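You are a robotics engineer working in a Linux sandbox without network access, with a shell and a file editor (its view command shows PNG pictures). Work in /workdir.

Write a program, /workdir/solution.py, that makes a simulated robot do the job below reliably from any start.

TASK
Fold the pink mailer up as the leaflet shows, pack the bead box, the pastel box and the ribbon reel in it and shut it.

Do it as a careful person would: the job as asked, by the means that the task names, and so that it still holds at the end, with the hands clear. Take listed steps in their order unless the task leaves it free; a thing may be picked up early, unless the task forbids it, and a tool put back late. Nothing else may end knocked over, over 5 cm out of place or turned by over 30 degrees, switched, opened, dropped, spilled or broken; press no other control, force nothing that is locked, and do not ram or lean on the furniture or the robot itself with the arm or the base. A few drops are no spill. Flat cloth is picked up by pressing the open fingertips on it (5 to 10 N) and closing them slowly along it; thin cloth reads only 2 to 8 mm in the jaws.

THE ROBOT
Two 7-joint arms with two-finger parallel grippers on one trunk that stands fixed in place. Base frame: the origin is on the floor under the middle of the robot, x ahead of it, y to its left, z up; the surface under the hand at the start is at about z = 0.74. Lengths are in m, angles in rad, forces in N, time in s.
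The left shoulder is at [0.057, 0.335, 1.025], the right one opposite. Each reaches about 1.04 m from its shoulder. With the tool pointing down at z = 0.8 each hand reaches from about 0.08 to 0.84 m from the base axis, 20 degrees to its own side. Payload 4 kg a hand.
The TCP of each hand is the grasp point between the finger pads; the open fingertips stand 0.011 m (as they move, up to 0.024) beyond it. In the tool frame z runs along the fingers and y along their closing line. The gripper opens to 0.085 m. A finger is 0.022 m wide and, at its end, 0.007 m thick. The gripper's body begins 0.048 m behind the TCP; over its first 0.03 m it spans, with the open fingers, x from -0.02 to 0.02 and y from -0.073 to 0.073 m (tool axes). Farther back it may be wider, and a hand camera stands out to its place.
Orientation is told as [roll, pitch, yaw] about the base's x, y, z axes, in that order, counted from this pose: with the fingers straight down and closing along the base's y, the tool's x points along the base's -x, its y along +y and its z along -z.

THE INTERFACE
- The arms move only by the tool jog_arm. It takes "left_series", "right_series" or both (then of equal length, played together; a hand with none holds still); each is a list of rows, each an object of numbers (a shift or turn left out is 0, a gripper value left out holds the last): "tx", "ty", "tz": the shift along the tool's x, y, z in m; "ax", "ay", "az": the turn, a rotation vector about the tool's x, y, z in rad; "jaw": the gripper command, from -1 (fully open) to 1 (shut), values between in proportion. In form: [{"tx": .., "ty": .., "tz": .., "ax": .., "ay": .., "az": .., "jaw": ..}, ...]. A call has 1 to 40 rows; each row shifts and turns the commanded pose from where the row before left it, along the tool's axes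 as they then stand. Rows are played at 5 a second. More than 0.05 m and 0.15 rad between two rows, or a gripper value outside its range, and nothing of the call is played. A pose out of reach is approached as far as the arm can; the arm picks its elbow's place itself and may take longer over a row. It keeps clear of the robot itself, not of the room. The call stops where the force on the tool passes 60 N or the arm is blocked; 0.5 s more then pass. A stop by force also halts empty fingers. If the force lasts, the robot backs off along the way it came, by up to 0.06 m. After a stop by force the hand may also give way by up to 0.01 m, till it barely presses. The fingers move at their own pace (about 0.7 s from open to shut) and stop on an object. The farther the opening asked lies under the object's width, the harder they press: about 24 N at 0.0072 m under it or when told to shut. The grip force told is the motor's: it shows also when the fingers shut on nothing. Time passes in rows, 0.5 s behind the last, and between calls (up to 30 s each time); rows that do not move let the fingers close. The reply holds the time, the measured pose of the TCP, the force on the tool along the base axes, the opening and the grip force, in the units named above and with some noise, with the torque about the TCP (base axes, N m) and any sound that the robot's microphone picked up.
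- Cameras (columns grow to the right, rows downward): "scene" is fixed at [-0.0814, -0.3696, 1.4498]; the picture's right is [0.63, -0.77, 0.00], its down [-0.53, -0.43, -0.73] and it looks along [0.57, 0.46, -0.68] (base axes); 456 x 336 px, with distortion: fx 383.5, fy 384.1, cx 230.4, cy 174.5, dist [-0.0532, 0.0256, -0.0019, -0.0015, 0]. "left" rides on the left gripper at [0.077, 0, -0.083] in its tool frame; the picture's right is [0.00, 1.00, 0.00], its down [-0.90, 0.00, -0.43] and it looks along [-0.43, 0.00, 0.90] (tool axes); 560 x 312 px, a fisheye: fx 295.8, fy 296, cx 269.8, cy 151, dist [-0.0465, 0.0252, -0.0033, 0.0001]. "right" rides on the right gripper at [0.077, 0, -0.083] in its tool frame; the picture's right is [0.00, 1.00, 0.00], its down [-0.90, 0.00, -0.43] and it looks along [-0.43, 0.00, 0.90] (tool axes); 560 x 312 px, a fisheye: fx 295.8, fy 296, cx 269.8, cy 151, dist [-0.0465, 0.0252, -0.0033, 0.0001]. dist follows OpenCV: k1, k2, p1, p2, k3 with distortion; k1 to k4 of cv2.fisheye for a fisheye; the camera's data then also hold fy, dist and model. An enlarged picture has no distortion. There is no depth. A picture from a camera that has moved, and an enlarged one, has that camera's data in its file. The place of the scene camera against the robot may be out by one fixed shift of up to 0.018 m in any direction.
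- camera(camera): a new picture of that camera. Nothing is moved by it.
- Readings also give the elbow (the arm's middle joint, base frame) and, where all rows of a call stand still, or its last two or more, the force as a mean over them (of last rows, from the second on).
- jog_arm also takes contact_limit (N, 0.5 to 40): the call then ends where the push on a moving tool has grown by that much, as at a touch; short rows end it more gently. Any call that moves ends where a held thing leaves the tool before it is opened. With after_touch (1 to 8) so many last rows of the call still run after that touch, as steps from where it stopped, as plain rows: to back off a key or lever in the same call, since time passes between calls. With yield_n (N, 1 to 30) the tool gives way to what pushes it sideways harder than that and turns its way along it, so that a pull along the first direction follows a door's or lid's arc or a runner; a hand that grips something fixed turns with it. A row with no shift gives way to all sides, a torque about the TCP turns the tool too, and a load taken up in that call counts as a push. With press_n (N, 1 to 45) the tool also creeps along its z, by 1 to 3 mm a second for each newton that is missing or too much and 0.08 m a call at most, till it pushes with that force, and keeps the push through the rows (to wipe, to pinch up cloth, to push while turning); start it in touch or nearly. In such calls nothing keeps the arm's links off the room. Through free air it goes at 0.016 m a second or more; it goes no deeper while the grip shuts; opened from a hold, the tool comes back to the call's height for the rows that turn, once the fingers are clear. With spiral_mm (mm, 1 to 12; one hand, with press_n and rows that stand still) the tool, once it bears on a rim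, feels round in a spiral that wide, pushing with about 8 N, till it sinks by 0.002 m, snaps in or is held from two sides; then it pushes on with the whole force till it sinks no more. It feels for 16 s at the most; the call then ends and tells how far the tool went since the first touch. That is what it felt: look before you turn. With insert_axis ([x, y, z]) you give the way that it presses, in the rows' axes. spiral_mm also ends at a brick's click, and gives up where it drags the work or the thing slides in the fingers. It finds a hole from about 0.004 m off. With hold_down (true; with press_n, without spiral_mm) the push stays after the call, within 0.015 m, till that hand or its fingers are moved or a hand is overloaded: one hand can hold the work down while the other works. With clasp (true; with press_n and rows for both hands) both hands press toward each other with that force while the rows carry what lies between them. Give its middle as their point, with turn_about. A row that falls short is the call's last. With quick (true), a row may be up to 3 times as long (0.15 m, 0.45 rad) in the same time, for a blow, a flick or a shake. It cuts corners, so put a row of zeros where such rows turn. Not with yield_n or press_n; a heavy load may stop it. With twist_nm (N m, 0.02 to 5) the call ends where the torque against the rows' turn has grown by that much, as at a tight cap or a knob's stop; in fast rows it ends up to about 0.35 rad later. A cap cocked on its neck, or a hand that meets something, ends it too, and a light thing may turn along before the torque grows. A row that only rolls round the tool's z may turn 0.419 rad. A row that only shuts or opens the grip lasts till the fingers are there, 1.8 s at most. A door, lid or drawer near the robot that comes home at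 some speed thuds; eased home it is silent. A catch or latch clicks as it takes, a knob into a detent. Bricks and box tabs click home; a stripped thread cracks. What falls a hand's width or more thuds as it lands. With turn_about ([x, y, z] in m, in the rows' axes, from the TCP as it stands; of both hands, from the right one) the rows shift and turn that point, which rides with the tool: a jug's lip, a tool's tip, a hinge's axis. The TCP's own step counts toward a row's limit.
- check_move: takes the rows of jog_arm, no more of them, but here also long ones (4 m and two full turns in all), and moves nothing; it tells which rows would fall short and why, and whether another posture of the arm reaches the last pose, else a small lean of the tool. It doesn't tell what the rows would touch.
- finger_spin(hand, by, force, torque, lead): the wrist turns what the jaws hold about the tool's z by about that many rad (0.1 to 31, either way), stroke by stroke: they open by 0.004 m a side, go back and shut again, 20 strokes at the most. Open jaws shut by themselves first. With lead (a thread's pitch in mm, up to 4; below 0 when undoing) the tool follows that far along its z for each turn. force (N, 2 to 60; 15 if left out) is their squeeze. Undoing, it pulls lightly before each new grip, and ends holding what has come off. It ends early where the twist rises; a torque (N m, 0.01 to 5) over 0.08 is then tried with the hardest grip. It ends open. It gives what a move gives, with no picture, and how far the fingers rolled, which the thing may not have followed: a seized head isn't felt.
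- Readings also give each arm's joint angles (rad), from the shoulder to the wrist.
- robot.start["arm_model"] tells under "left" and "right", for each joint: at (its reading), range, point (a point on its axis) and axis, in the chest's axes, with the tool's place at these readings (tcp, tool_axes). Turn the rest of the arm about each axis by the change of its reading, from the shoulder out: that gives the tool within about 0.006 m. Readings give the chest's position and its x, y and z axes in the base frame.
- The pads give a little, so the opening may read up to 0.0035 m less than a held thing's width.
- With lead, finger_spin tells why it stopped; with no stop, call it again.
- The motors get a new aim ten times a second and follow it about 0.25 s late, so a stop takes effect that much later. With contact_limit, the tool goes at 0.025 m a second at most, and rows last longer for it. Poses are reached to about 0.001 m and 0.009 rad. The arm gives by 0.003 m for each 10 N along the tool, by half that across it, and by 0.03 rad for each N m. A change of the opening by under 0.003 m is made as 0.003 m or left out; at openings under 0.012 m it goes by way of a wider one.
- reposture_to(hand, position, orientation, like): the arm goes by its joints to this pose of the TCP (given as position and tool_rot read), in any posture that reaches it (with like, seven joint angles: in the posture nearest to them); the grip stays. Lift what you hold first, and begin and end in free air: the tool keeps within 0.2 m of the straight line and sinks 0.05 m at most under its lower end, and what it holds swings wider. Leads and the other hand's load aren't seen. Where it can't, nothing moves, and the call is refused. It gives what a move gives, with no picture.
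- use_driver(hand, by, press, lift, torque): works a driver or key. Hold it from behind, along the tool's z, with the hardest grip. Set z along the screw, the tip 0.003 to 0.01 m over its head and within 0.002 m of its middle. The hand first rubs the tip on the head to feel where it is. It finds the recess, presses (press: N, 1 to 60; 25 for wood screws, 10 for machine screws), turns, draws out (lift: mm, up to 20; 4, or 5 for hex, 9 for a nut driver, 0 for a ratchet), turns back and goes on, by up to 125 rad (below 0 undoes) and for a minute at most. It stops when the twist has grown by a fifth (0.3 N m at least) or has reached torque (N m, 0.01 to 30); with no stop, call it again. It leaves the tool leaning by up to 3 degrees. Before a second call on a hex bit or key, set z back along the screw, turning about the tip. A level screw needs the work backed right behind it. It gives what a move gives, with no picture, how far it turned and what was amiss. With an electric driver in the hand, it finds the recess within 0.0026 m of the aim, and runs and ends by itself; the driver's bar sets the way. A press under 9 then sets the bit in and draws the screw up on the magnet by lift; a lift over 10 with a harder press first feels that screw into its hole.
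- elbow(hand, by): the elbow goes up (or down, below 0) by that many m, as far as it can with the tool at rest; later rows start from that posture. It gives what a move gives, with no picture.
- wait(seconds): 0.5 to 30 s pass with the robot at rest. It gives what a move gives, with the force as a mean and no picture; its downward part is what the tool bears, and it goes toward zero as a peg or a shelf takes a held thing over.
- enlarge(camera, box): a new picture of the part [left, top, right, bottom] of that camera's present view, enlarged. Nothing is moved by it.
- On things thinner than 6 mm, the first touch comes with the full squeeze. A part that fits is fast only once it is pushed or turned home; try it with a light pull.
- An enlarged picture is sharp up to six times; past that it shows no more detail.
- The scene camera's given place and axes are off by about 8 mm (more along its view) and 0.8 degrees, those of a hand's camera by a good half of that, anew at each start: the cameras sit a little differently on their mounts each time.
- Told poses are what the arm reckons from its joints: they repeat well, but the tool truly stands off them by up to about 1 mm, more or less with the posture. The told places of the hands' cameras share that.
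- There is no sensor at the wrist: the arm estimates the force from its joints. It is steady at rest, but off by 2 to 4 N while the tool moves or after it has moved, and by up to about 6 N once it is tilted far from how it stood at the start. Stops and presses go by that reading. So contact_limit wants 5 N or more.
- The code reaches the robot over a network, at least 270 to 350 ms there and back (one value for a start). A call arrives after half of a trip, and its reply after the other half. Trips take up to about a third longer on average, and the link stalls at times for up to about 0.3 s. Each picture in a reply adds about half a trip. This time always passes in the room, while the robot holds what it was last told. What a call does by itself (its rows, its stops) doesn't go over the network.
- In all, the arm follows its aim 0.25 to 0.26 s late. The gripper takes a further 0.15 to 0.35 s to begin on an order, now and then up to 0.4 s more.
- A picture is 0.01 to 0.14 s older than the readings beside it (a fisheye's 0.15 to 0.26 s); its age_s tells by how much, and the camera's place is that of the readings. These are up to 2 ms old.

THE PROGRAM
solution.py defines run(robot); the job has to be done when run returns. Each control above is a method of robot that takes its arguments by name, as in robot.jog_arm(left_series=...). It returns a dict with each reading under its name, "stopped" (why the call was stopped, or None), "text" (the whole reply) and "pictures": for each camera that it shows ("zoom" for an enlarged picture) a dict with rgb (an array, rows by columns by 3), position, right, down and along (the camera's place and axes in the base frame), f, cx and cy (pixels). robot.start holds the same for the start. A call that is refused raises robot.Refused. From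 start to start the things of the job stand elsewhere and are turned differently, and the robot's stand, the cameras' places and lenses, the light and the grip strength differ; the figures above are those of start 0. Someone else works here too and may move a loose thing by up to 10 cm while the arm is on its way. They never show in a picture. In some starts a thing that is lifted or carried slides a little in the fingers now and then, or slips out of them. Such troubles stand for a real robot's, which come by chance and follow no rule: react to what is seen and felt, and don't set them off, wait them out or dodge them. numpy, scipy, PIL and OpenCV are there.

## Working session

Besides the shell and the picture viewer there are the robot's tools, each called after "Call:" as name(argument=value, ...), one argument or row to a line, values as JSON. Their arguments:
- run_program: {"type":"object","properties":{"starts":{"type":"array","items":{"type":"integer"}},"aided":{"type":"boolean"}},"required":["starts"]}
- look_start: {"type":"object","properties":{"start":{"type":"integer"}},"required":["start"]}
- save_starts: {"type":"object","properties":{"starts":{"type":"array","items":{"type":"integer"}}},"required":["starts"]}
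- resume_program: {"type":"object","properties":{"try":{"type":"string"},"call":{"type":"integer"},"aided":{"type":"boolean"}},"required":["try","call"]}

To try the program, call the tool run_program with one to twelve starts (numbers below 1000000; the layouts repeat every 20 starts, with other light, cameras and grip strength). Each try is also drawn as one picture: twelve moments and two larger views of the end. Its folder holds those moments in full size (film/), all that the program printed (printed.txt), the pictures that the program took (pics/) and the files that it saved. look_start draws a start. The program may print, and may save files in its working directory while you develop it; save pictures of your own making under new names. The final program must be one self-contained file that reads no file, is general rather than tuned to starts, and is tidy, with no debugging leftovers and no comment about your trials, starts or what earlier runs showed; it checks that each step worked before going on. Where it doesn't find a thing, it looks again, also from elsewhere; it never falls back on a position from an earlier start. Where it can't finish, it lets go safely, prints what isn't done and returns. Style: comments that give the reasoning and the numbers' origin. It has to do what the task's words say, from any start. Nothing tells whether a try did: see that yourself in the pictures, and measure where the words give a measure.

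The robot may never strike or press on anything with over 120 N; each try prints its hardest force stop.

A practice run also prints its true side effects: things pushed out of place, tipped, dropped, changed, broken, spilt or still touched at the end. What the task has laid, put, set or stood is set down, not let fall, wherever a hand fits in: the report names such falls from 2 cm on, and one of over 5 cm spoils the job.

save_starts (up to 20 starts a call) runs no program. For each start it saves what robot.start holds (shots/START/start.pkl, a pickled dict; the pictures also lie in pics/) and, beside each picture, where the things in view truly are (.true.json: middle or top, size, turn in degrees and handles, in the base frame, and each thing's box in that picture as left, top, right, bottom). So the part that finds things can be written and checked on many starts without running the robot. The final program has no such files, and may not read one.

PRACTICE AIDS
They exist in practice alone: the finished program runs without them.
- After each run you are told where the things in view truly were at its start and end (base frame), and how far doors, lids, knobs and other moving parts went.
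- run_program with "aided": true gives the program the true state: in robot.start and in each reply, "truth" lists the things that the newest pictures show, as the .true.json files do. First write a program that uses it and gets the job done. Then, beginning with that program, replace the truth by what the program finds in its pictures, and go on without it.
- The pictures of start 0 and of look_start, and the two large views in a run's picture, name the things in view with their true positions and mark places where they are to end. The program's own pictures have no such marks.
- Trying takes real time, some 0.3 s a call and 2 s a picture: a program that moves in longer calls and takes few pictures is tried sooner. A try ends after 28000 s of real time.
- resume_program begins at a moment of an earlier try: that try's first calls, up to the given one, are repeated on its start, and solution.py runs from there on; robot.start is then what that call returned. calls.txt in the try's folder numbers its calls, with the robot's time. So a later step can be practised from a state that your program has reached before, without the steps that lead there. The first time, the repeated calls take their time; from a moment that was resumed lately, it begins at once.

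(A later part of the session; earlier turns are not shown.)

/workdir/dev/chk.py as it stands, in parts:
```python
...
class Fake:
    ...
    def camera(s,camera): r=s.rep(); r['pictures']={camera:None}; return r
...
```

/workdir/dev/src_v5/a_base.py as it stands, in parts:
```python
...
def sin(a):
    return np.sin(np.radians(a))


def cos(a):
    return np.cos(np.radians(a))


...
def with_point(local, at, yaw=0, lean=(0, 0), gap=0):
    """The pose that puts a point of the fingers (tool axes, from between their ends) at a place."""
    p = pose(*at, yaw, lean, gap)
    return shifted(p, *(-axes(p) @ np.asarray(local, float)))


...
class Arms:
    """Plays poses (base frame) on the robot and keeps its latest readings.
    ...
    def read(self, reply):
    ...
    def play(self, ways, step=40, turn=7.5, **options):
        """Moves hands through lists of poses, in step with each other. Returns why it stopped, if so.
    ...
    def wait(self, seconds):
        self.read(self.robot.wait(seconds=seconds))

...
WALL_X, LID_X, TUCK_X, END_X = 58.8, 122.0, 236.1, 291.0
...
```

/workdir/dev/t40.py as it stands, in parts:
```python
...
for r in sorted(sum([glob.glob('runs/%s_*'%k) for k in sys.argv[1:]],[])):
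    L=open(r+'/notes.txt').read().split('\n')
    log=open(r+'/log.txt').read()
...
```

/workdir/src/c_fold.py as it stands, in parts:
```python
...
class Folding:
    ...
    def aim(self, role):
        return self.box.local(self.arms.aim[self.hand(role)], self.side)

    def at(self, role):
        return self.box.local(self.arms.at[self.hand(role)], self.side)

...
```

View /workdir/dev/tile.png

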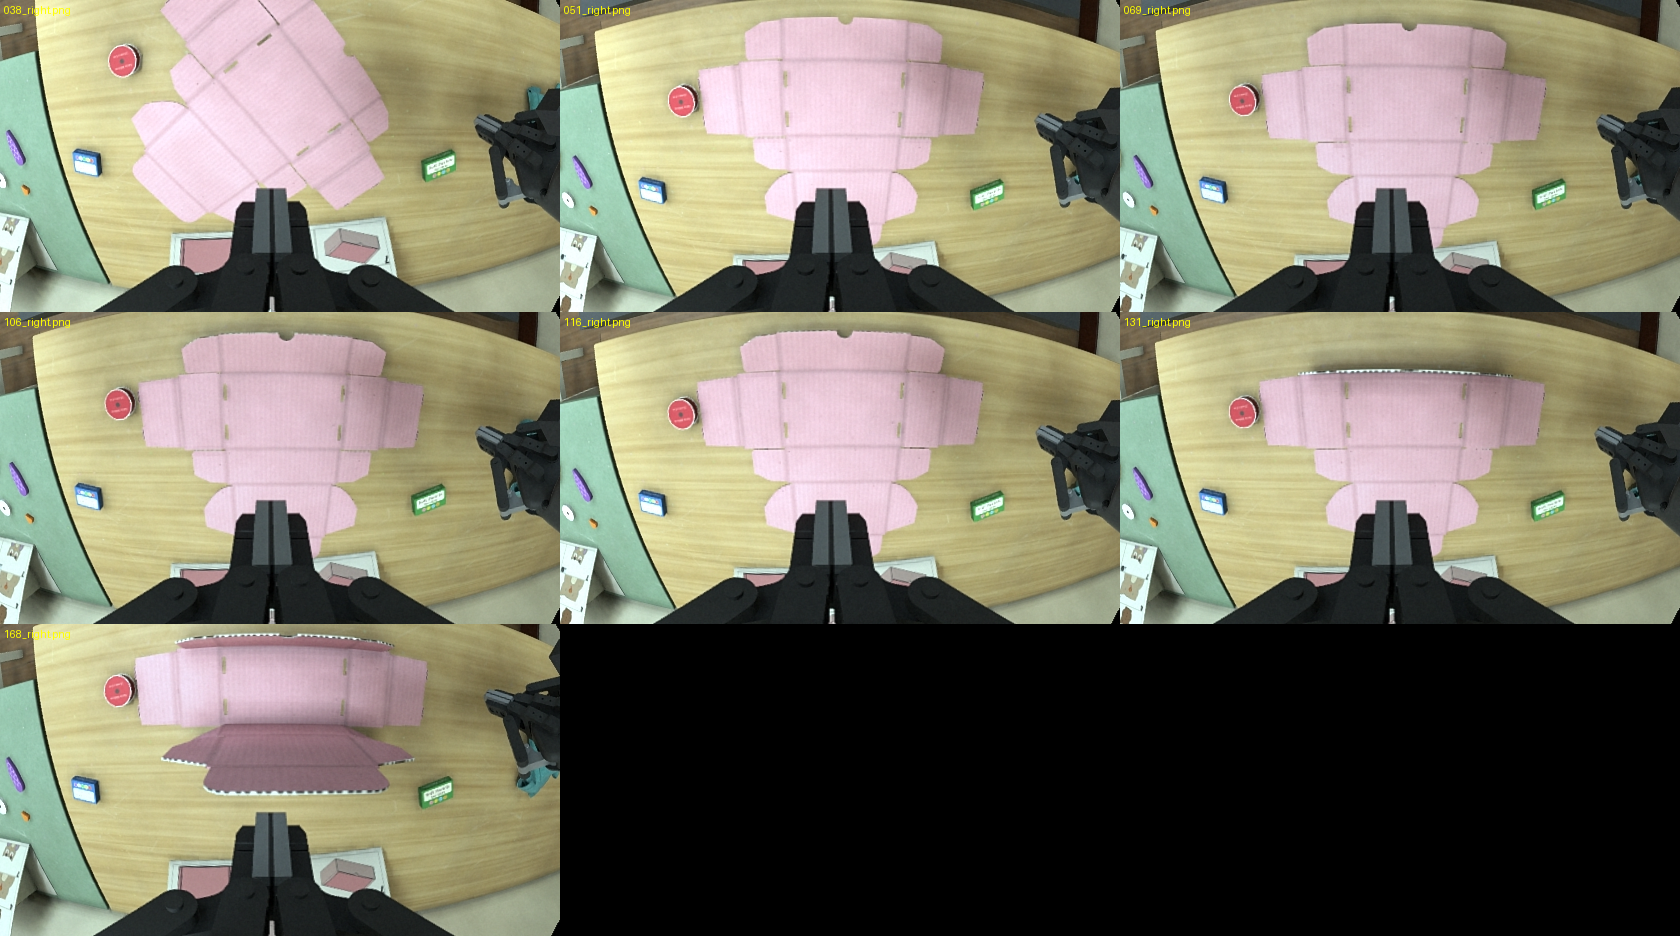

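```bash
cd /workdir; cat src/a_base.py | sed -n 1,390p
```

```text
"""Folds the pink mailer, packs the bead box, the pastel box and the ribbon reel, and shuts it.

The order is the leaflet's: front and back wall, the four ears, the two rolled side walls, and,
once the goods are in, the tuck flap, the wings and the lid.

Card springs back: a crease that is bent to some angle and held there for a few seconds comes to
rest at about 0.6 of it. So each flap is bent far past where it belongs, and then stays there by
itself. One hand can thus do all the bending while the other holds the mailer.

After each step a hand's camera looks down, a model of the mailer's panels is fitted to the
picture, and the step is done over unless the fit shows that it has worked.
"""
import contextlib
import copy
import re

import numpy as np
import cv2
from scipy import ndimage, optimize
from scipy.spatial import cKDTree
from scipy.spatial.transform import Rotation

# All lengths in this file are mm and all angles degrees; metres and radians appear only in Arms.
HANDS = ("left", "right")
SIDE = {"left": 1, "right": -1}
OTHER = {"left": "right", "right": "left"}
FINGERS_DOWN = np.diag([-1.0, 1.0, -1.0])
SHOULDER = np.array([57.0, 335.0, 1025.0])


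class Trouble(Exception):
    """What is seen or felt shows that a step has not worked."""


def vec(*parts):
    return np.array(parts, float)


def sin(a):
    return np.sin(np.radians(a))


def cos(a):
    return np.cos(np.radians(a))


def wrap(a):
    return (a + 180) % 360 - 180


def turned(axis, angle):
    return Rotation.from_rotvec(np.asarray(axis, float) * angle, degrees=True).as_matrix()


def yawed(angle):
    return turned((0, 0, 1), angle)


# ---------------------------------------------------------------------------------------------
# Hand poses
#
# A pose is [x, y, z, yaw, lean_x, lean_y, gap]: the point midway between the fingertips' ends,
# the turn about the fingers, how far the wrist is tipped toward +x and +y, and the opening.
# Yaw is not wrapped, so that going from pose to pose winds the wrist the way it can go.
# At yaw 0 the jaws close along y and the camera is on the robot's side.
# ---------------------------------------------------------------------------------------------

def pose(x, y, z, yaw=0, lean=(0, 0), gap=0):
    return vec(x, y, z, yaw, lean[0], lean[1], gap)


def axes(p):
    """The tool's axes, as columns."""
    return turned((-p[5], p[4], 0), 1) @ yawed(p[3]) @ FINGERS_DOWN


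def attitude(tool_axes, near_yaw):
    """Yaw and lean of given tool axes."""
    up = -tool_axes[:, 2]
    lean = up[:2] / max(np.hypot(*up[:2]), 1e-9) * np.degrees(np.arctan2(np.hypot(*up[:2]), up[2]))
    flat = turned((-lean[1], lean[0], 0), -1) @ tool_axes @ FINGERS_DOWN
    return vec(near_yaw + wrap(np.degrees(np.arctan2(flat[1, 0], flat[0, 0])) - near_yaw), *lean)


def tip_length(gap):
    """The fingers swing on 57 mm links: their ends lie 23.6 mm beyond the TCP when shut, 11 open."""
    return np.sqrt(57.15 ** 2 - (max(gap, 0) / 2 - 6.3) ** 2) - 33.2


def shifted(p, x=0, y=0, z=0, gap=None):
    q = p + vec(x, y, z, 0, 0, 0, 0)
    if gap is not None:
        q[6] = gap
    return q


def withdrawn(p, by, gap=None):
    """The pose drawn back along the fingers."""
    return shifted(p, *(-by * axes(p)[:, 2]), gap=gap)


def swung(p, about, axis, angle):
    """The pose turned about a line."""
    turn = turned(axis, angle)
    return vec(*(about + turn @ (p[:3] - about)), *attitude(turn @ axes(p), p[3]), p[6])


def mirrored(p, side):
    """Steps are written for the left side (side 1) and mirrored for the right (-1)."""
    return p * vec(1, side, 1, side, 1, side, 1)


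def with_point(local, at, yaw=0, lean=(0, 0), gap=0):
    """The pose that puts a point of the fingers (tool axes, from between their ends) at a place."""
    p = pose(*at, yaw, lean, gap)
    return shifted(p, *(-axes(p) @ np.asarray(local, float)))


# The shut fingers' end is 22 x 14 mm; 5.5 mm behind it their backs make it 25 mm thick.
TIP_CORNERS = np.array([(x, s * y, z) for x in (-11, 11) for s in (-1, 1) for y, z in ((7, 0), (12.5, -5.5))])


def touching(point, normal, yaw=0, lean=(0, 0)):
    """The pose in which the shut fingertips just touch a face (normal pointing out) over a point."""
    p = pose(*point, yaw, lean)
    return shifted(p, *(normal * np.max(-TIP_CORNERS @ axes(p).T @ normal)))


def hand_balls(p):
    """Middles and radii of balls that together cover fingers, links, body, camera and wrist.

    The sizes are the gripper's given ones and, farther back, those that the scene camera shows.
    """
    jaw = p[6] / 2 + 6
    balls = np.array([(x, s * y, -back, radius) for s in (-1, 1) for x, y, back, radius in (
        (0, jaw, 8, 12), (0, jaw, 28, 12), (0, jaw + 12, 55, 20), (0, 52, 82, 22), (0, 0, 125, 42),
        (75, 0, 120, 26), (-38, 0, 125, 24), (45, 25, 175, 36), (0, 0, 178, 47), (0, 0, 230, 47))])
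    return balls[:, :3] @ axes(p).T + p[:3], balls[:, 3]


def wrist_span(p, side):
    """The wrist lies 333 mm up the hand. It can be 245 to 735 mm from its shoulder."""
    return np.linalg.norm(withdrawn(p, 333)[:3] - SHOULDER * (1, side, 1))


def ramp(t, knots, values):
    """Piecewise linear blend of values (numbers or tuples) given at the knots."""
    values = np.asarray(values, float)
    if values.ndim == 1:
        return float(np.interp(t, knots, values))
    return np.array([np.interp(t, knots, column) for column in values.T])


class Arms:
    """Plays poses (base frame) on the robot and keeps its latest readings.

    Rows are steps from the commanded pose, which is kept in aim; the measured one is in at.
    For a hand that holds something, holding gives the gap under which that thing must be gone.
    """

    def __init__(self, robot):
        self.robot = robot
        self.aim = {h: pose(0, 0, 0) for h in HANDS}
        self.at, self.force, self.joints, self.holding = {}, {}, {}, {}
        self.heard = ""
        self.read(robot.start)
        self.aim = {h: self.at[h].copy() for h in HANDS}

    def read(self, reply):
        self.heard += reply.get("heard", "")
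        for h in HANDS:
            if h + "_position" in reply:
                tool = Rotation.from_euler("xyz", reply[h + "_tool_rot"]).as_matrix() @ FINGERS_DOWN
                gap = 1000 * reply[h + "_finger_gap"]
                tips = 1000 * np.array(reply[h + "_position"]) + tool[:, 2] * tip_length(gap)
                self.at[h] = vec(*tips, *attitude(tool, self.aim[h][3]), gap)
                self.force[h], self.joints[h] = np.array(reply[h + "_force"]), reply[h + "_joint angles"]
        return reply

    @staticmethod
    def tcp(p):
        tool = axes(p)
        return p[:3] - tool[:, 2] * tip_length(p[6]), tool

    def row(self, a, b):
        """The row of jog_arm that leads from one pose to another."""
        (p, tool), (q, then) = self.tcp(a), self.tcp(b)
        values = [*(tool.T @ (q - p) / 1000), *Rotation.from_matrix(tool.T @ then).as_rotvec(),
                  np.clip(1 - b[6] / 42.5, -1, 1)]
        return {k: float(v) for k, v in zip(("tx", "ty", "tz", "ax", "ay", "az", "jaw"), values)}

    def pieces(self, a, b, step, turn):
        """How many rows lead from a to b. A pure roll may turn 0.419 rad a row instead of 0.15."""
        d = b - a
        if np.abs(d[[0, 1, 2, 4, 5, 6]]).max() < 1e-6:
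            return max(1, int(np.ceil(abs(d[3]) / (2.7 * turn))))
        for n in range(1, 400):
            rows = [self.row(a + d * t, a + d * (t + 1 / n)) for t in (0, 0.5 - 0.5 / n, 1 - 1 / n)]
            longest = 1000 * max(np.linalg.norm([r["tx"], r["ty"], r["tz"]]) for r in rows)
            widest = np.degrees(max(np.linalg.norm([r["ax"], r["ay"], r["az"]]) for r in rows))
            if abs(d[3]) / n < 20 and longest <= step and widest <= turn:
                break
        return n

    def play(self, ways, step=40, turn=7.5, **options):
        """Moves hands through lists of poses, in step with each other. Returns why it stopped, if so.

        A row covers at most step mm and turn degrees, which sets the speed. A pose that is
        repeated gives the fingers 0.2 s more to open or shut.
        """
        length = max(len(w) for w in ways.values())
        ways = {h: [self.aim[h]] + list(w) + [w[-1]] * (length - len(w)) for h, w in ways.items()}
        paths = {h: [w[0]] for h, w in ways.items()}
        for i in range(length):
            n = max(self.pieces(w[i], w[i + 1], step, turn) for w in ways.values())
            for h, w in ways.items():
                paths[h] += [w[i] + (w[i + 1] - w[i]) * (k + 1) / n for k in range(n)]
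        paths = {h: p[1:] for h, p in paths.items()}
        while any(paths.values()):
            rows = {h + "_series": [self.row(a, b) for a, b in zip([self.aim[h]] + p, p[:40])] for h, p in paths.items()}
            reply = self.robot.jog_arm(**rows, **options)
            stopped, done = reply["stopped"], 40
            # Card that slides along a closing finger passes for a lost grip: the move just goes on.
            if stopped and "left the tool" in stopped:
                stopped, done = None, int(re.search(r"row (\d+)", stopped).group(1))
            for h, path in paths.items():
                self.aim[h] = path[:done][-1].copy()
            self.read(reply)
            for h in paths:
                if reply["stopped"] or "press_n" in options:
                    self.settle(h, 1)
                paths[h] = paths[h][done:]
            self.check_grips()
            if stopped:
                return stopped
        return None

    def check_grips(self):
        for hand, least in list(self.holding.items()):
            if self.at[hand][6] < least:
                del self.holding[hand]
                raise Trouble("the %s hand has lost its hold" % hand)

    def settle(self, hand, share):
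        """Takes the reached pose for the commanded one, which the robot resets at stops and limits."""
        self.aim[hand][:6] += share * (self.at[hand] - self.aim[hand])[:6]

    def travel(self, ways, step=40):
        """A move that ends in free air, where the reached pose shows the true command.

        Poses are reached to about 1 mm; a larger miss means that the arm was held at a limit.
        """
        for _ in range(3):
            stopped = self.play(ways, step)
            off = {h: np.linalg.norm(self.at[h][:3] - w[-1][:3]) for h, w in ways.items()}
            for h in ways:
                self.settle(h, 1 if off[h] > 2 else 0.4)
            if stopped:
                raise Trouble("a move was stopped: " + stopped)
            ways = {h: w[-1:] for h, w in ways.items() if off[h] > 2.5}
            if not ways:
                return
        raise Trouble("a pose is out of reach")

    def straighten(self, hand, p):
        """Goes to a pose in the usual elbow-up posture, with the wrist wound as the yaw says, if it can."""
        position, tool = self.tcp(shifted(p, gap=self.at[hand][6]))
        # These are about the joint angles of a hand that points down over its half of the table.
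        like = [-0.5, 0.5, -0.85, 1.5, 0.35, 1.25, float(2.7 - np.radians(SIDE[hand] * p[3]))]
        with contextlib.suppress(self.robot.Refused):
            reply = self.robot.reposture_to(
                hand=hand, position=[float(c) / 1000 for c in position], like=like,
                orientation=[float(c) for c in Rotation.from_matrix(tool @ FINGERS_DOWN).as_euler("xyz")])
            self.aim[hand][:6] = p[:6]
            self.read(reply)
            self.settle(hand, 0.4)

    def flipped(self, hand):
        """Whether the wrist of a hand that points down is bent the unusual way.

        That can happen wherever it passes straight, and leaves the last joint half a turn from
        where the moves count on it.
        """
        return self.joints[hand][5] < 0

    def feel(self, hand, target, limit=6):
        """Moves toward a pose until something is touched; tells whether that happened.

        The force reading wanders by up to 4 N in motion, hence a limit of 6 N or more.
        """
        return bool(self.play({hand: [target]}, step=4, contact_limit=limit))

    def press(self, hand, newtons):
        """Presses straight down and keeps doing so while the other hand works."""
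        down = [float(c) for c in axes(self.aim[hand]).T @ vec(0, 0, -1)]
        self.play({hand: [self.aim[hand].copy()] * 3}, press_n=newtons, hold_down=True, insert_axis=down)

    def wait(self, seconds):
        self.read(self.robot.wait(seconds=seconds))

    def picture(self, camera):
        return self.read(self.robot.camera(camera=camera))["pictures"][camera]


# ---------------------------------------------------------------------------------------------
# The mailer
#
# Its frame lies on the table under the middle of the floor panel, x toward the lid, y to the
# left. The outline was measured on overhead pictures of the flat blank. The card is 3 mm thick
# and hinges in its middle plane.
# ---------------------------------------------------------------------------------------------

CARD = 3.0
# Where in the flat blank each panel's crease lies, and where the blank ends.
WALL_X, LID_X, TUCK_X, END_X = 58.8, 122.0, 236.1, 291.0
EAR_Y, WING_Y, OUTER_Y, TOP_Y, INNER_Y, FLAP_Y = 90.0, 82.0, 93.3, 156.3, 163.1, 222.5
# The height of the folded walls over the table.
RIM = 66.0


def panel_table():
    """name: (parent, a point of the hinge, its axis, outline in the flat blank)"""
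    def both(half):
        return half + [(x, -y) for x, y in half[::-1]]

    def across(half, side):
        return [(x, y * side) for x, y in half + [(-x, y) for x, y in half[::-1]]]

    notch = [(-LID_X + 10 * cos(a), 10 * sin(a)) for a in (90, 60, 30, 0)]
    corner = [(END_X - 22 + 22 * cos(a), 55 + 22 * sin(a)) for a in (90, 67.5, 45, 22.5, 0)]
    ear = [(120.5, 90), (118.5, 119), (104, 144), (66, 144), (62, 140), (61.5, 90)]
    wing = [(124, 82), (131, 103), (148, 121), (172, 135), (209, 135), (228, 82)]
    inner = [(56, INNER_Y), (53, FLAP_Y), (42, FLAP_Y), (41, 226), (21, 226), (20, FLAP_Y)]
    table = {
        "floor": (None, (0, 0), (0, 1, 0), both([(-WALL_X, OUTER_Y), (WALL_X, OUTER_Y)])),
        "front": ("floor", (-WALL_X, 0), (0, 1, 0), both([(-WALL_X, EAR_Y), (-LID_X, EAR_Y)] + notch)),
        "back": ("floor", (WALL_X, 0), (0, -1, 0), both([(WALL_X, EAR_Y), (LID_X, EAR_Y)])),
        "lid": ("back", (LID_X, 0), (0, -1, 0), both([(LID_X, WING_Y), (TUCK_X, WING_Y)])),
        "tuck": ("lid", (TUCK_X, 0), (0, -1, 0), both([(TUCK_X, 77)] + corner)),
    }
    for name, s in SIDE.items():
        axis = (s, 0, 0)
        table[name + " front ear"] = ("front", (0, s * EAR_Y), axis, [(-x, s * y) for x, y in ear])
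        table[name + " back ear"] = ("back", (0, s * EAR_Y), axis, [(x, s * y) for x, y in ear])
        table[name + " wing"] = ("lid", (0, s * WING_Y), axis, [(x, s * y) for x, y in wing])
        table[name + " outer"] = ("floor", (0, s * OUTER_Y), axis, across([(60, OUTER_Y), (60, TOP_Y)], s))
        table[name + " top"] = (name + " outer", (0, s * TOP_Y), axis, across([(58, TOP_Y), (58, INNER_Y)], s))
        table[name + " inner"] = (name + " top", (0, s * INNER_Y), axis, across(inner, s))
    return table


PANELS = panel_table()


def panel_places(folds):
    """Turn and shift of each panel, from the flat blank to the mailer folded by these angles."""
    places = {}
    for name, (parent, point, axis, _) in PANELS.items():
        turn, shift = places[parent] if parent else (np.eye(3), np.zeros(3))
        hinge, fold = vec(*point, CARD / 2), turned(axis, folds.get(name, 0))
        places[name] = (turn @ fold, turn @ (hinge - fold @ hinge) + shift)
    return places


def outer_face(name, x, y, folds):
    """Where a point of the blank's underside is once folded, and the way that face then looks."""
    turn, shift = panel_places(folds)[name]
    return turn @ vec(x, y, 0) + shift, -turn[:, 2]


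class Mailer:
    """Where the mailer is taken to stand, and the angle of each crease (0 flat, 90 as in the shut box)."""

    def __init__(self, x, y, yaw, table):
        self.x, self.y, self.yaw, self.table = x, y, yaw, table
        self.folds = dict.fromkeys(PANELS, 0)

    def point(self, points):
        return np.asarray(points, float) @ yawed(self.yaw).T + (self.x, self.y, self.table)

    def base(self, p, side=1):
        """A pose in the mailer's frame as one in the base frame."""
        p = mirrored(p, side)
        return vec(*self.point(p[:3]), p[3] + self.yaw, *(yawed(self.yaw)[:2, :2] @ p[4:6]), p[6])

    def local(self, p, side=1):
        """A pose in the base frame as one in the mailer's frame."""
        back = yawed(-self.yaw)
        return mirrored(vec(*(back @ (p[:3] - (self.x, self.y, self.table))), p[3] - self.yaw,
                            *(back[:2, :2] @ p[4:6]), p[6]), side)
```

```bash
cd /workdir; grep -H "bite\|lift braced" runs/0{45,47,49,50,55,58,59,60}_*/notes.txt | sed 's/runs\///; s/\/notes.txt//; s/ t=[0-9.]*//' | cut -c1-150 | awk '{print}' | head -150; grep -l "passed its limit" runs/*/log.txt
```

```text
045_start121:#58 bite 11.4 braced 13.9 fL -15,1,6 fR 2,-4,29 | M 415,10,0 y0 t0 | 
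045_start121:#59 lift braced 16.5 fL -17,1,5 fR 6,-1,27 | M 417,11,0 y0 t0 | FW32
045_start121:#62 lift braced 5.3 fL -6,-1,-1 fR 6,-1,27 | M 417,11,1 y0 t0 | FW45
045_start200:#56 bite 10.2 braced 13.3 fL -14,1,5 fR -1,-2,26 | M 369,1,0 y1 t0 | 
045_start200:#57 lift braced -0.8 fL 0,-0,-1 fR 2,-2,28 | M 373,1,0 y1 t0 | FW6
045_start200:#60 bite 11.3 braced 18.1 fL -19,0,7 fR 2,-1,27 | M 374,1,0 y1 t0 | FW6
045_start200:#61 lift braced 7.9 fL -9,-0,1 fR 4,-1,28 | M 376,2,0 y1 t0 | FW41
045_start200:#64 lift braced 5.8 fL -6,-1,-1 fR 4,-1,28 | M 376,2,0 y1 t0 | FW34
045_start211:#28 bite 11.8 braced 12.9 fL -14,-1,7 fR 3,-4,26 | M 416,1,0 y1 t0 | 
045_start211:#29 lift braced -0.9 fL -0,-1,-0 fR 5,-2,28 | M 421,2,0 y1 t0 | FW7
045_start211:#32 bite 11.9 braced 17.9 fL -19,-0,7 fR 6,-2,27 | M 421,2,0 y1 t0 | FW7
045_start211:#33 lift braced 4.8 fL -6,-1,1 fR 6,-2,27 | M 421,2,0 y0 t0 | FW45
045_start211:#36 bite 13.0 braced 3.7 fL -5,-0,4 fR 6,-2,27 | M 421,2,0 y0 t0 | FW19
045_start211:#37 lift braced 3.5 fL -5,-1,-1 fR 6,-2,28 | M 421,2,0 y0 t0 | FW41
045_start211:#40 bite 13.0 braced 14.7 fL -16,-1,6 fR 6,-2,27 | M 421,2,0 y0 t0 | FW18
045_start211:#41 lift braced 1.0 fL -2,-1,-2 fR 6,-2,27 | M 421,2,1 y0 t1 | FW48
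045_start211:#44 bite 13.0 braced 2.6 fL -4,-3,2 fR 5,-2,27 | M 421,2,0 y0 t0 | FW21
045_start211:#45 lift braced 1.9 fL -3,-1,-3 fR 5,-2,28 | M 421,2,1 y0 t0 | FW41
045_start211:#58 lift braced 3.2 fL -3,0,-2 fR -2,-6,27 | M 425,0,1 y1 t1 | FW45
045_start216:#28 bite 12.3 braced 12.9 fL -12,0,3 fR 2,-4,28 | M 421,-29,0 y0 t0 | 
045_start216:#29 lift braced 12.6 fL -12,1,1 fR 5,-1,26 | M 425,-29,0 y0 t0 | FW29
045_start216:#32 lift braced 6.9 fL -6,-0,-3 fR 5,-2,27 | M 425,-29,0 y0 t0 | FW43
045_start229:#66 bite 8.0 braced 14.8 fL -14,0,6 fR -1,-4,27 | M 368,1,0 y1 t0 | 
045_start229:#67 lift braced 14.4 fL -14,1,2 fR 2,-2,28 | M 370,2,0 y1 t0 | FW34
045_start229:#70 lift braced 5.6 fL -5,0,-4 fR 2,-2,28 | M 371,2,1 y1 t0 | FW44
045_start237:#42 bite 10.8 braced 13.7 fL -14,1,8 fR 0,-2,28 | M 422,41,0 y-1 t0 | 
045_start237:#43 lift braced 14.2 fL -14,3,3 fR 3,-1,28 | M 424,41,0 y-1 t0 | FW31
045_start237:#46 lift braced 3.9 fL -4,-1,1 fR 4,-1,28 | M 424,42,1 y-1 t0 | FW45
045_start242:#42 bite 10.2 braced 13.0 fL -13,0,5 fR -1,-4,28 | M 415,-9,0 y0 t0 | 
045_start242:#43 lift braced 15.4 fL -16,2,4 fR 2,-2,27 | M 417,-8,0 y0 t0 | FW32
045_start242:#46 lift braced 5.0 fL -5,2,1 fR 2,-2,28 | M 417,-8,1 y0 t0 | FW44
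045_start244:#28 bite 11.2 braced 14.2 fL -14,1,5 fR 2,-5,27 | M 466,0,0 y1 t0 | 
045_start244:#29 lift braced 12.3 fL -12,2,2 fR 5,-2,27 | M 470,1,0 y1 t0 | FW30
045_start244:#32 lift braced 2.7 fL -3,0,-2 fR 5,-2,27 | M 471,1,1 y1 t0 | FW43
045_start250:#44 bite 9.4 braced 14.4 fL -14,2,7 fR 1,-6,27 | M 353,21,0 y0 t0 | 
045_start250:#45 lift braced 12.4 fL -12,2,2 fR 4,-4,27 | M 357,22,0 y0 t0 | FW30
045_start250:#48 lift braced 4.5 fL -4,4,-4 fR 5,-3,27 | M 358,22,1 y-1 t0 | FW44
045_start252:#29 bite 12.3 braced 12.1 fL -13,1,5 fR -1,-6,27 | M 466,-8,0 y1 t0 | 
045_start252:#30 lift braced 17.1 fL -18,3,6 fR 4,-4,27 | M 470,-7,0 y1 t0 | FW30
045_start252:#33 lift braced 3.9 fL -4,1,-0 fR 4,-3,28 | M 470,-7,1 y1 t0 | FW43
045_start267:#42 bite 11.7 braced 13.1 fL -12,1,6 fR 2,-3,26 | M 519,11,0 y0 t0 | 
045_start267:#43 lift braced 13.6 fL -13,2,3 fR 5,-1,27 | M 522,11,0 y0 t0 | FW30
045_start267:#46 lift braced 5.2 fL -4,-2,-0 fR 4,-2,28 | M 522,11,0 y0 t0 | FW43
045_start284:#28 bite 11.4 braced 14.2 fL -15,1,6 fR -1,-3,28 | M 466,1,0 y1 t0 | 
045_start284:#29 lift braced 15.6 fL -17,1,4 fR 3,-1,27 | M 469,2,0 y1 t0 | FW31
045_start284:#32 lift braced 5.5 fL -7,-0,-1 fR 3,-1,28 | M 469,2,0 y1 t0 | FW45
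047_start301:#58 bite 8.3 braced 14.4 fL -14,-0,5 fR -2,-3,28 | M 417,20,0 y0 t0 | 
047_start301:#59 lift braced 15.8 fL -16,2,6 fR 2,-2,27 | M 420,21,0 y0 t0 | FW34
047_start301:#62 lift braced 4.8 fL -5,-1,-0 fR 2,-3,28 | M 421,21,1 y0 t0 | FW46
047_start303:#50 bite 9.4 braced 15.0 fL -14,3,6 fR 0,-3,27 | M 369,1,0 y-1 t0 | 
047_start303:#51 lift braced 17.1 fL -16,6,5 fR 3,-1,27 | M 373,1,0 y-1 t0 | FW33
047_start303:#54 lift braced 4.7 fL -3,0,-2 fR 2,-1,28 | M 373,1,1 y-1 t0 | FW44
047_start305:#42 bite 11.8 braced 13.5 fL -13,3,6 fR 1,-5,26 | M 415,-39,0 y0 t0 | 
047_start305:#43 lift braced 15.0 fL -15,3,3 fR 4,-4,27 | M 418,-39,0 y0 t0 | FW31
047_start305:#46 lift braced 3.2 fL -3,1,-2 fR 3,-4,28 | M 418,-39,1 y0 t0 | FW43
047_start306:#28 bite 9.2 braced 14.6 fL -16,0,8 fR -0,-4,27 | M 369,-10,0 y0 t0 | 
047_start306:#29 lift braced 16.8 fL -18,0,8 fR 2,-3,27 | M 372,-10,0 y0 t0 | FW33
047_start306:#32 lift braced 3.9 fL -5,0,0 fR 2,-2,28 | M 372,-10,1 y0 t0 | FW45
047_start307:#56 bite 11.5 braced 14.7 fL -15,2,5 fR -2,-5,27 | M 516,-1,0 y0 t0 | 
047_start307:#57 lift braced 13.7 fL -14,0,0 fR 0,-4,27 | M 518,0,0 y-1 t0 | FW30
047_start307:#60 lift braced 4.8 fL -5,1,-3 fR 0,-4,28 | M 519,0,1 y-1 t0 | FW43
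047_start308:#28 bite 11.4 braced 12.5 fL -13,3,6 fR -0,-2,26 | M 469,-9,0 y0 t0 | 
047_start308:#29 lift braced -1.6 fL 1,0,-1 fR 1,-1,27 | M 472,-8,0 y0 t0 | FW7
047_start308:#32 bite 11.3 braced 17.5 fL -18,5,7 fR 2,-1,26 | M 472,-8,0 y0 t0 | FW7
047_start308:#33 lift braced 7.4 fL -8,2,1 fR 3,-1,28 | M 474,-8,0 y0 t0 | FW42
047_start308:#36 lift braced 4.3 fL -5,1,-1 fR 2,-1,28 | M 474,-8,0 y0 t0 | FW36
047_start309:#53 bite 10.0 braced 14.3 fL -13,1,7 fR 0,-3,27 | M 368,52,0 y1 t0 | 
047_start309:#54 lift braced 11.9 fL -11,1,1 fR 3,-2,27 | M 372,52,0 y0 t0 | FW30
047_start309:#57 lift braced 4.0 fL -3,-0,-2 fR 3,-2,28 | M 372,52,1 y0 t0 | FW43
047_start313:#56 bite 11.4 braced 14.1 fL -15,3,8 fR 0,-5,28 | M 423,1,0 y1 t0 | 
047_start313:#57 lift braced 15.6 fL -17,2,4 fR 5,-3,28 | M 425,2,0 y1 t0 | FW32
047_start313:#60 lift braced 6.3 fL -7,0,-2 fR 5,-3,28 | M 425,2,1 y1 t0 | FW44
047_start314:#45 bite 11.1 braced 11.2 fL -12,0,4 fR -0,-3,26 | M 417,-1,0 y0 t0 | 
047_start314:#46 lift braced 12.6 fL -13,2,4 fR 3,-1,27 | M 421,0,0 y0 t0 | FW30
047_start314:#49 lift braced 4.0 fL -4,0,-3 fR 3,-1,27 | M 421,0,1 y0 t0 | FW43
047_start315:#28 bite 9.5 braced 14.4 fL -14,0,5 fR -2,-5,27 | M 365,1,0 y0 t0 | 
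047_start315:#29 lift braced 15.9 fL -16,2,3 fR -0,-4,28 | M 368,1,0 y0 t0 | FW33
047_start315:#32 lift braced 4.7 fL -5,-1,-2 fR -1,-4,29 | M 368,1,1 y0 t0 | FW44
047_start318:#28 bite 11.8 braced 14.4 fL -14,0,5 fR 0,-3,26 | M 467,1,0 y0 t0 | 
047_start318:#29 lift braced 13.6 fL -13,0,2 fR 3,-2,27 | M 472,1,0 y0 t0 | FW28
047_start318:#32 lift braced 7.5 fL -7,-2,1 fR 3,-2,28 | M 472,1,0 y0 t0 | FW42
047_start319:#28 bite 10.2 braced 15.0 fL -15,1,7 fR -2,-4,27 | M 367,32,0 y0 t0 | 
047_start319:#29 lift braced 17.3 fL -18,3,8 fR 1,-5,28 | M 369,32,0 y0 t0 | FW32
047_start319:#32 lift braced 3.5 fL -4,0,-2 fR 0,-5,29 | M 369,32,1 y0 t1 | FW44
049_start320:#56 bite 8.3 braced 14.4 fL -14,0,5 fR -2,-7,27 | M 367,0,0 y0 t0 | 
049_start320:#57 lift braced 13.9 fL -14,1,-1 fR 1,-6,27 | M 370,1,0 y1 t0 | FW34
049_start320:#60 lift braced 7.8 fL -8,2,-6 fR 1,-6,27 | M 370,1,1 y0 t1 | FW44
049_start322:#42 bite 11.0 braced 13.4 fL -14,2,6 fR -2,-4,26 | M 419,-9,0 y0 t0 | 
049_start322:#43 lift braced 15.1 fL -16,2,3 fR 1,-1,27 | M 422,-9,0 y0 t0 | FW32
049_start322:#46 lift braced 3.6 fL -4,0,-2 fR 1,-2,27 | M 422,-9,1 y0 t0 | FW45
049_start323:#44 bite 10.3 braced 14.3 fL -12,-0,6 fR -2,-4,27 | M 366,1,0 y-1 t0 | 
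049_start323:#45 lift braced 17.2 fL -15,3,6 fR 1,-2,28 | M 368,1,0 y-1 t0 | FW32
049_start323:#48 lift braced 4.4 fL -3,0,-1 fR 1,-2,29 | M 369,1,1 y-1 t1 | FW43
049_start324:#28 bite 10.3 braced 14.2 fL -14,2,5 fR -3,-5,26 | M 465,1,0 y1 t0 | 
049_start324:#29 lift braced 15.7 fL -15,2,2 fR 2,-2,27 | M 468,2,0 y1 t0 | FW31
049_start324:#32 lift braced 4.4 fL -4,2,-3 fR 2,-2,27 | M 468,2,1 y1 t0 | FW44
049_start326:#28 bite 8.6 braced 14.5 fL -16,1,6 fR -1,-3,27 | M 365,-8,0 y0 t0 | 
049_start326:#29 lift braced 13.2 fL -15,3,3 fR 2,-2,28 | M 367,-8,0 y-1 t0 | FW34
049_start326:#32 lift braced 4.2 fL -6,-1,-3 fR 2,-2,29 | M 368,-8,1 y-1 t0 | FW45
049_start329:#65 bite 10.6 braced 12.3 fL -14,0,5 fR 1,-6,27 | M 368,2,0 y1 t0 | 
049_start329:#66 lift braced 15.5 fL -17,1,4 fR 3,-3,27 | M 370,2,0 y1 t0 | FW32
049_start329:#69 lift braced 2.2 fL -4,0,-2 fR 3,-3,27 | M 370,3,1 y1 t0 | FW44
049_start330:#45 bite 11.1 braced 14.2 fL -14,-2,6 fR 4,-5,27 | M 349,21,0 y0 t0 | 
049_start330:#46 lift braced 19.5 fL -19,1,4 fR 6,-4,27 | M 351,21,0 y0 t0 | FW32
049_start330:#49 lift braced 4.9 fL -4,1,-1 fR 6,-5,27 | M 351,21,1 y0 t0 | FW44
049_start331:#28 bite 10.5 braced 12.8 fL -13,1,4 fR 1,-2,26 | M 420,1,0 y0 t0 | 
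049_start331:#29 lift braced 0.2 fL 0,2,-0 fR 4,0,27 | M 424,1,0 y0 t0 | FW7
049_start331:#32 bite 9.5 braced 15.4 fL -15,0,5 fR 4,1,26 | M 424,1,0 y0 t0 | FW7
049_start331:#33 lift braced 9.7 fL -10,-0,2 fR 4,-0,28 | M 424,1,0 y0 t0 | FW42
049_start331:#36 lift braced 4.5 fL -4,1,-3 fR 4,-0,28 | M 424,1,0 y0 t0 | FW36
049_start332:#30 bite 11.1 braced 13.0 fL -13,0,6 fR -1,-3,26 | M 471,-20,0 y1 t0 | 
049_start332:#31 lift braced 16.3 fL -16,1,4 fR 0,-2,27 | M 474,-20,0 y1 t0 | FW31
049_start332:#34 lift braced 5.3 fL -5,-0,-0 fR 0,-2,28 | M 474,-20,0 y1 t0 | FW45
049_start335:#28 bite 8.1 braced 14.6 fL -16,0,2 fR 0,-3,28 | M 366,1,0 y-1 t0 | 
049_start335:#29 lift braced 13.0 fL -14,3,1 fR 3,-2,27 | M 369,1,0 y-1 t0 | FW35
049_start335:#32 lift braced 3.2 fL -5,1,-4 fR 4,-1,27 | M 370,1,1 y-1 t1 | FW44
049_start336:#28 bite 11.1 braced 13.3 fL -15,3,8 fR -1,-5,27 | M 423,-29,0 y-1 t0 | 
049_start336:#29 lift braced 14.5 fL -16,3,5 fR 2,-3,27 | M 426,-29,0 y-1 t0 | FW30
049_start336:#32 lift braced 4.1 fL -6,2,1 fR 2,-4,28 | M 426,-28,1 y-1 t0 | FW43
049_start337:#42 bite 11.0 braced 13.0 fL -13,1,6 fR 2,-2,26 | M 421,41,0 y0 t0 | 
049_start337:#43 lift braced 15.2 fL -16,4,6 fR 5,-3,28 | M 424,42,0 y-1 t0 | FW31
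049_start337:#46 lift braced 4.8 fL -5,0,0 fR 6,-2,27 | M 425,42,1 y-1 t0 | FW45
050_start321:#58 bite 10.5 braced 15.6 fL -15,0,5 fR 0,-2,26 | M 416,11,0 y-1 t0 | 
050_start321:#59 lift braced 15.9 fL -15,1,-0 fR 4,-3,28 | M 419,11,0 y-1 t0 | FW32
050_start321:#62 lift braced 6.1 fL -6,0,-3 fR 4,-3,28 | M 419,11,1 y-1 t0 | FW45
050_start325:#28 bite 12.2 braced 12.9 fL -13,-1,8 fR -1,-3,26 | M 418,-49,0 y0 t0 | 
050_start325:#29 lift braced 15.7 fL -16,4,5 fR 2,-2,28 | M 421,-48,0 y0 t0 | FW31
050_start325:#32 lift braced 4.8 fL -5,-1,-2 fR 2,-2,28 | M 421,-48,1 y0 t0 | FW44
050_start327:#53 bite 10.2 braced 13.1 fL -14,0,8 fR -4,0,26 | M 520,0,0 y0 t0 | 
050_start327:#54 lift braced 15.9 fL -16,-0,6 fR -1,-0,28 | M 523,1,0 y0 t0 | FW32
050_start327:#57 lift braced 4.3 fL -5,-2,1 fR -1,0,27 | M 523,1,1 y0 t0 | FW46
050_start328:#28 bite 13.0 braced 14.0 fL -15,-0,8 fR -1,-3,27 | M 467,-9,0 y0 t0 | 
050_start328:#29 lift braced 13.9 fL -15,-1,2 fR 2,-2,28 | M 471,-9,0 y0 t0 | FW29
050_start328:#32 lift braced 3.6 fL -5,-2,-2 fR 2,-2,28 | M 471,-9,1 y0 t0 | FW43
050_start333:#56 bite 11.6 braced 12.9 fL -13,1,5 fR 2,-5,26 | M 421,1,0 y1 t0 | 
050_start333:#57 lift braced 15.7 fL -16,2,4 fR 5,-3,28 | M 423,1,0 y1 t0 | FW31
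050_start333:#60 lift braced 5.2 fL -6,-1,-1 fR 4,-3,28 | M 423,1,1 y1 t0 | FW44
050_start334:#58 bite 11.8 braced 14.6 fL -15,4,6 fR 1,-6,26 | M 420,2,0 y0 t0 | 
050_start334:#59 lift braced 16.8 fL -17,4,4 fR 4,-3,26 | M 423,3,0 y0 t0 | FW31
050_start334:#62 lift braced 4.5 fL -4,1,0 fR 4,-4,27 | M 423,3,1 y0 t0 | FW44
050_start338:#28 bite 12.0 braced 13.2 fL -14,2,5 fR -2,-4,26 | M 467,1,0 y0 t0 | 
050_start338:#29 lift braced 14.7 fL -15,3,3 fR 2,-3,28 | M 470,1,0 y0 t0 | FW30
050_start338:#32 lift braced 3.4 fL -4,0,-2 fR 2,-3,28 | M 470,1,1 y0 t0 | FW43
050_start339:#28 bite 8.5 braced 14.3 fL -15,1,5 fR -0,-4,27 | M 366,31,0 y0 t0 | 
050_start339:#29 lift braced 15.9 fL -17,2,3 fR 2,-1,27 | M 369,32,0 y0 t0 | FW34
050_start339:#32 lift braced 4.2 fL -5,0,-2 fR 2,-0,27 | M 370,32,1 y0 t0 | FW46
050_start344:#28 bite 11.5 braced 13.4 fL -13,-0,4 fR 0,-3,27 | M 467,1,0 y1 t0 | 
050_start344:#29 lift braced 13.8 fL -13,-0,2 fR 4,-3,27 | M 470,2,0 y1 t0 | FW30
050_start344:#32 lift braced 5.4 fL -5,-1,-0 fR 4,-3,28 | M 471,2,0 y1 t0 | FW43
050_start349:#65 bite 9.3 braced 13.3 fL -12,-0,6 fR -2,-4,27 | M 366,1,0 y0 t0 | 
runs/021_start11/log.txt
runs/027_start11/log.txt
runs/035_start18/log.txt
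```

```bash
cd /workdir; cat > solution.py <<'E'
def run(robot):
    s = robot.start
    print(s.get("stopped"))
    print("\n".join(l[:200] for l in s["text"].split("\n") if "truth" not in l))
    for t in s.get("truth") or []:
        if t["name"] in ("pink mailer", "pink mailer front wall"): print(t["name"], t.get("centre"), t.get("yaw"), t.get("now"), t.get("tilt"))
    r = robot.camera(camera="scene")
    r = robot.enlarge(camera="scene", box=[130, 60, 330, 210])
E
```

```text
(no output)
```

Call:
resume_program(
  try="061_start510",
  call=46,
  aided=true,
)

```text
start 510: the program ran to its end; ended at 104 s after 2 calls; force stops 1, the hardest at 60 N; side effects: order box is still touched; picture: runs/062_start510/film.png
truly, at the start (base frame, m): pink mailer middle [0.412, 0.012, 0.741], turned -141.0 degrees; bead box middle [0.519, -0.35, 0.749], turned -100.0 degrees; pink mailer inside top [0.415, 0.008, 0.743], turned -141.0 degrees; pastel box middle [0.454, 0.259, 0.748], turned 110.0 degrees; ribbon reel middle [0.342, -0.234, 0.749], turned -81.0 degrees; pink mailer right lid wing middle [0.444, -0.195, 0.741], turned to 0.0 degrees (shut 90.0, open 0.0); pink mailer left front ear middle [0.446, 0.154, 0.741], turned to -0.0 degrees (shut 90.0, open 0.0); pink mailer left outer wall middle [0.509, 0.09, 0.741], turned to -0.0 degrees (shut 90.0, open 0.0); pink mailer tuck flap middle [0.579, -0.194, 0.741], turned to -0.0 degrees (shut 90.0, open 0.0); pink mailer front wall middle [0.355, 0.081, 0.741], turned to 0.0 degrees (shut 90.0, open 0.0); pink mailer left wall top middle [0.536, 0.112, 0.741], turned to 0.0 degrees (shut 90.0, open 0.0); pink mailer lid middle [0.525, -0.128, 0.741], turned to -0.0 degrees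 (shut 90.0, open 0.0); pink mailer left inner wall middle [0.563, 0.134, 0.741], turned to 0.0 degrees (shut 90.0, open 0.0); pink mailer right back ear middle [0.378, -0.131, 0.741], turned to 0.0 degrees (shut 90.0, open 0.0); pink mailer left back ear middle [0.559, 0.016, 0.741], turned to 0.0 degrees (shut 90.0, open 0.0); pink mailer back wall middle [0.469, -0.059, 0.741], turned to -0.0 degrees (shut 90.0, open 0.0)
truly, at the end (base frame, m): pink mailer middle [0.361, 0.021, 0.741], turned -90.0 degrees; bead box middle [0.519, -0.35, 0.749], turned -100.0 degrees; pink mailer inside top [0.365, 0.021, 0.743], turned -90.0 degrees; pastel box middle [0.527, 0.304, 0.748], turned 110.0 degrees; ribbon reel middle [0.344, -0.236, 0.749], turned -84.0 degrees; pink mailer back wall middle [0.452, 0.021, 0.742], turned to 0.1 degrees (shut 90.0, open 0.0); pink mailer front wall middle [0.271, 0.022, 0.746], turned to 7.4 degrees (shut 90.0, open 0.0); pink mailer left back ear middle [0.45, 0.137, 0.742], turned to 0.0 degrees (shut 90.0, open 0.0); pink mailer left front ear middle [0.272, 0.138, 0.745], turned to 0.1 degrees (shut 90.0, open 0.0); pink mailer left outer wall middle [0.361, 0.146, 0.742], turned to 0.7 degrees (shut 90.0, open 0.0); pink mailer lid middle [0.54, 0.021, 0.742], turned to -0.2 degrees (shut 90.0, open 0.0); pink mailer right back ear middle [0.45, -0.095, 0.742], turned to 0.2 degrees (shut 90.0, open 0.0); pink mailer left wall top middle [0.361, 0.181, 0.742], turned to -0.0 degrees (shut 90.0, open 0.0); pink mailer left lid wing middle [0.541, 0.126, 0.742], turned to 0.2 degrees (shut 90.0, open 0.0); pink mailer right outer wall middle [0.361, -0.104, 0.742], turned to 0.1 degrees (shut 90.0, open 0.0); pink mailer right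 front ear middle [0.272, -0.095, 0.745], turned to 0.0 degrees (shut 90.0, open 0.0)
truly, parts that move: pink mailer right lid wing turns from 90 (shut) to 0 (open) degrees: 0 at the start, 0 to 0 on the way, 0 at the end; pink mailer left front ear turns from 90 (shut) to 0 (open) degrees: -0 at the start, -0 to 0.1 on the way, 0.1 at the end; pink mailer left outer wall turns from 90 (shut) to 0 (open) degrees: -0 at the start, -0 to 0.7 on the way, 0.7 at the end; pink mailer tuck flap turns from 90 (shut) to 0 (open) degrees: -0 at the start, -0 to -0 on the way, -0 at the end; pink mailer front wall turns from 90 (shut) to 0 (open) degrees: 0 at the start, 0 to 7.4 on the way, 7.4 at the end; pink mailer left wall top turns from 90 (shut) to 0 (open) degrees: 0 at the start, -0.1 to 0 on the way, -0 at the end; pink mailer lid turns from 90 (shut) to 0 (open) degrees: -0 at the start, -0.2 to -0 on the way, -0.2 at the end; pink mailer left inner wall turns from 90 (shut) to 0 (open) degrees: 0 at the start, 0 to 0 on the way, -0 at the end
stopped in row 11 (right hand): the force on the tool passed its limit at 60 N (the readings are from after the stop); the commanded pose is now the measured one
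clock: 102.8
left_position: [0.2303, 0.0504, 0.7921]
left_tool_rot: [0.0, -0.162, -0.007]
left_force: [1.2, -0.9, 1.3]
left_torque: [0.08, 0.2, 0.03]
left_finger_gap: 0.0
left_gripper_force: 27.0
left_joint angles: [0.918, 0.527, -0.319, 2.3, 0.869, 0.408, 1.14]
left_elbow: [0.1918, 0.167, 1.39]
right_position: [0.4131, 0.042, 0.7649]
right_tool_rot: [-0.579, 0.016, -2.269]
right_force: [1.0, -0.5, 3.5]
right_torque: [0.09, 0.32, 0.01]
right_finger_gap: 0.0
right_gripper_force: 24.6
right_joint angles: [0.215, 1.038, -0.51, 1.473, -0.147, 0.89, 0.447]
right_elbow: [0.414, -0.2589, 1.2408]
left joints allow a turn about the tool's z of: [2.269, -5.061]
chest position: [-0.0, -0.0003, 1.0247]
chest axes: [[1.0, 0.0, 0.0], [0.0, 1.0, 0.0], [0.0, 0.0, 1.0]]
stops so far: 1, the hardest at 60 N
stopped in row 11 (right hand): the force on the tool passed its limit at 60 N (the readings are from after the stop); the commanded pose is now the measured one
pink mailer [0.361, 0.021, 0.741] -90.0 None 0
pink mailer front wall [0.271, 0.022, 0.746] None 7.4 None
```

```bash
cd /workdir; cp dev/final_v6.py solution.py; ls runs/062_start510/pics; python3 - <<'E'
from PIL import Image
import glob
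fs=sorted(glob.glob('/workdir/runs/062_start510/pics/*.png'))
ims=[Image.open(f).convert('RGB') for f in fs[-2:]]
W=sum(i.width for i in ims);H=max(i.height for i in ims)
o=Image.new('RGB',(W,H));x=0
for i in ims:o.paste(i,(x,0));x+=i.width
o.save('/workdir/dev/a.png')
E
grep -B3 -A1 "passed its limit" runs/035_start18/log.txt | cut -c1-420
```

```text
063_scene.json
063_scene.png
064_zoom.json
064_zoom.png
165 t=385.7 L aim [432.1 215.7 910.1  20.   -0.   15.    0. ] off [-0.5 -0.2  0.6  0.  -0.1 -0.1  0. ] f [-1.2  1.1  0.6] q [-0.7  0.6 -1.2  1.9  0.4  0.9  2.2] | R aim [491.6 -26.7 779.5   1.1 -18.    7.8  41. ] off [ 1.6  4.1 15.5  0.1  1.5 -2.4  9.2] f [ -1.5 -11.1  55.9] q [ 0.4  0.8 -0.6  1.7  1.   0.9  1.6] | M 420,73,47 y-38 t53 | BW90 FW90 LBE90 LFE90 LIW92 LOW90 LWT95 LID81 RBE90 RFE90 RIW84 RLW-20 ROW90 RWT
      
166 t=386.9 L aim [432.1 215.7 910.1  20.   -0.   15.    0. ] off [-0.4  0.4  0.1  0.  -0.1 -0.   0. ] f [-1.3  1.7  0.5] q [-0.7  0.6 -1.2  1.9  0.4  0.9  2.2] | R aim [491.6 -26.7 779.5   1.1 -18.    7.8  41. ] off [ 1.9  7.2 14.6 -0.2  1.1 -2.3  9.2] f [-0.4 -1.9  5.8] q [ 0.4  0.8 -0.6  1.7  1.   0.9  1.6] | M 416,79,46 y-37 t52 | BW85 FW91 LBE90 LFE90 LIW92 LOW90 LWT95 LID82 RBE90 RFE90 RIW86 RLW-10 ROW90 RWT94 
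      stops so far: 1, the hardest at 74 N / stopped in row 1 (right hand): the force on the tool passed its limit at 74 N (the readings are from after the stop); the commanded pose is now the measured one
```

View /workdir/dev/a.png

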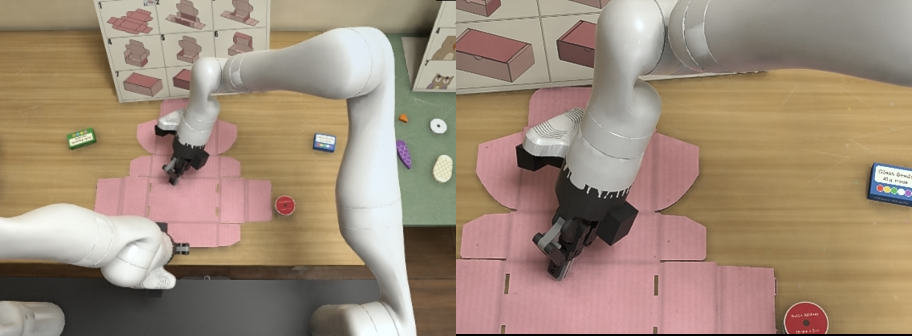

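```bash
cd /workdir; cat > dev/p1.py <<'E'
np.set_printoptions(precision=1, suppress=True, linewidth=170)
def run(robot):
    a = Arms(robot)
    a.aim["right"][3] = -130; a.read(robot.start)
    print("start", a.at["left"], a.force["left"], a.at["right"], a.force["right"])
    p0 = a.at["left"].copy(); a.aim["left"] = p0.copy()
    def edge(x, z, tilt=0): return with_point((-11, 0, 0), (x, 0, z), 0, (-tilt, 0))
    reach = LID_X - WALL_X - 10
    way = [edge(-reach * cos(t), reach * sin(t), 0.3 * t) for t in range(0, 41, 4)]
    way = [w - way[0] + p0 for w in way]
    for w in way:
        s = a.play({"left": [w]}, step=8)
        print(a.force["left"], a.at["right"], a.force["right"], s)
    for _ in range(3):
        a.wait(1); print(a.force["left"], a.at["right"], a.force["right"])
E
cat src/a_base.py dev/p1.py > solution.py
```

```text
(no output)
```

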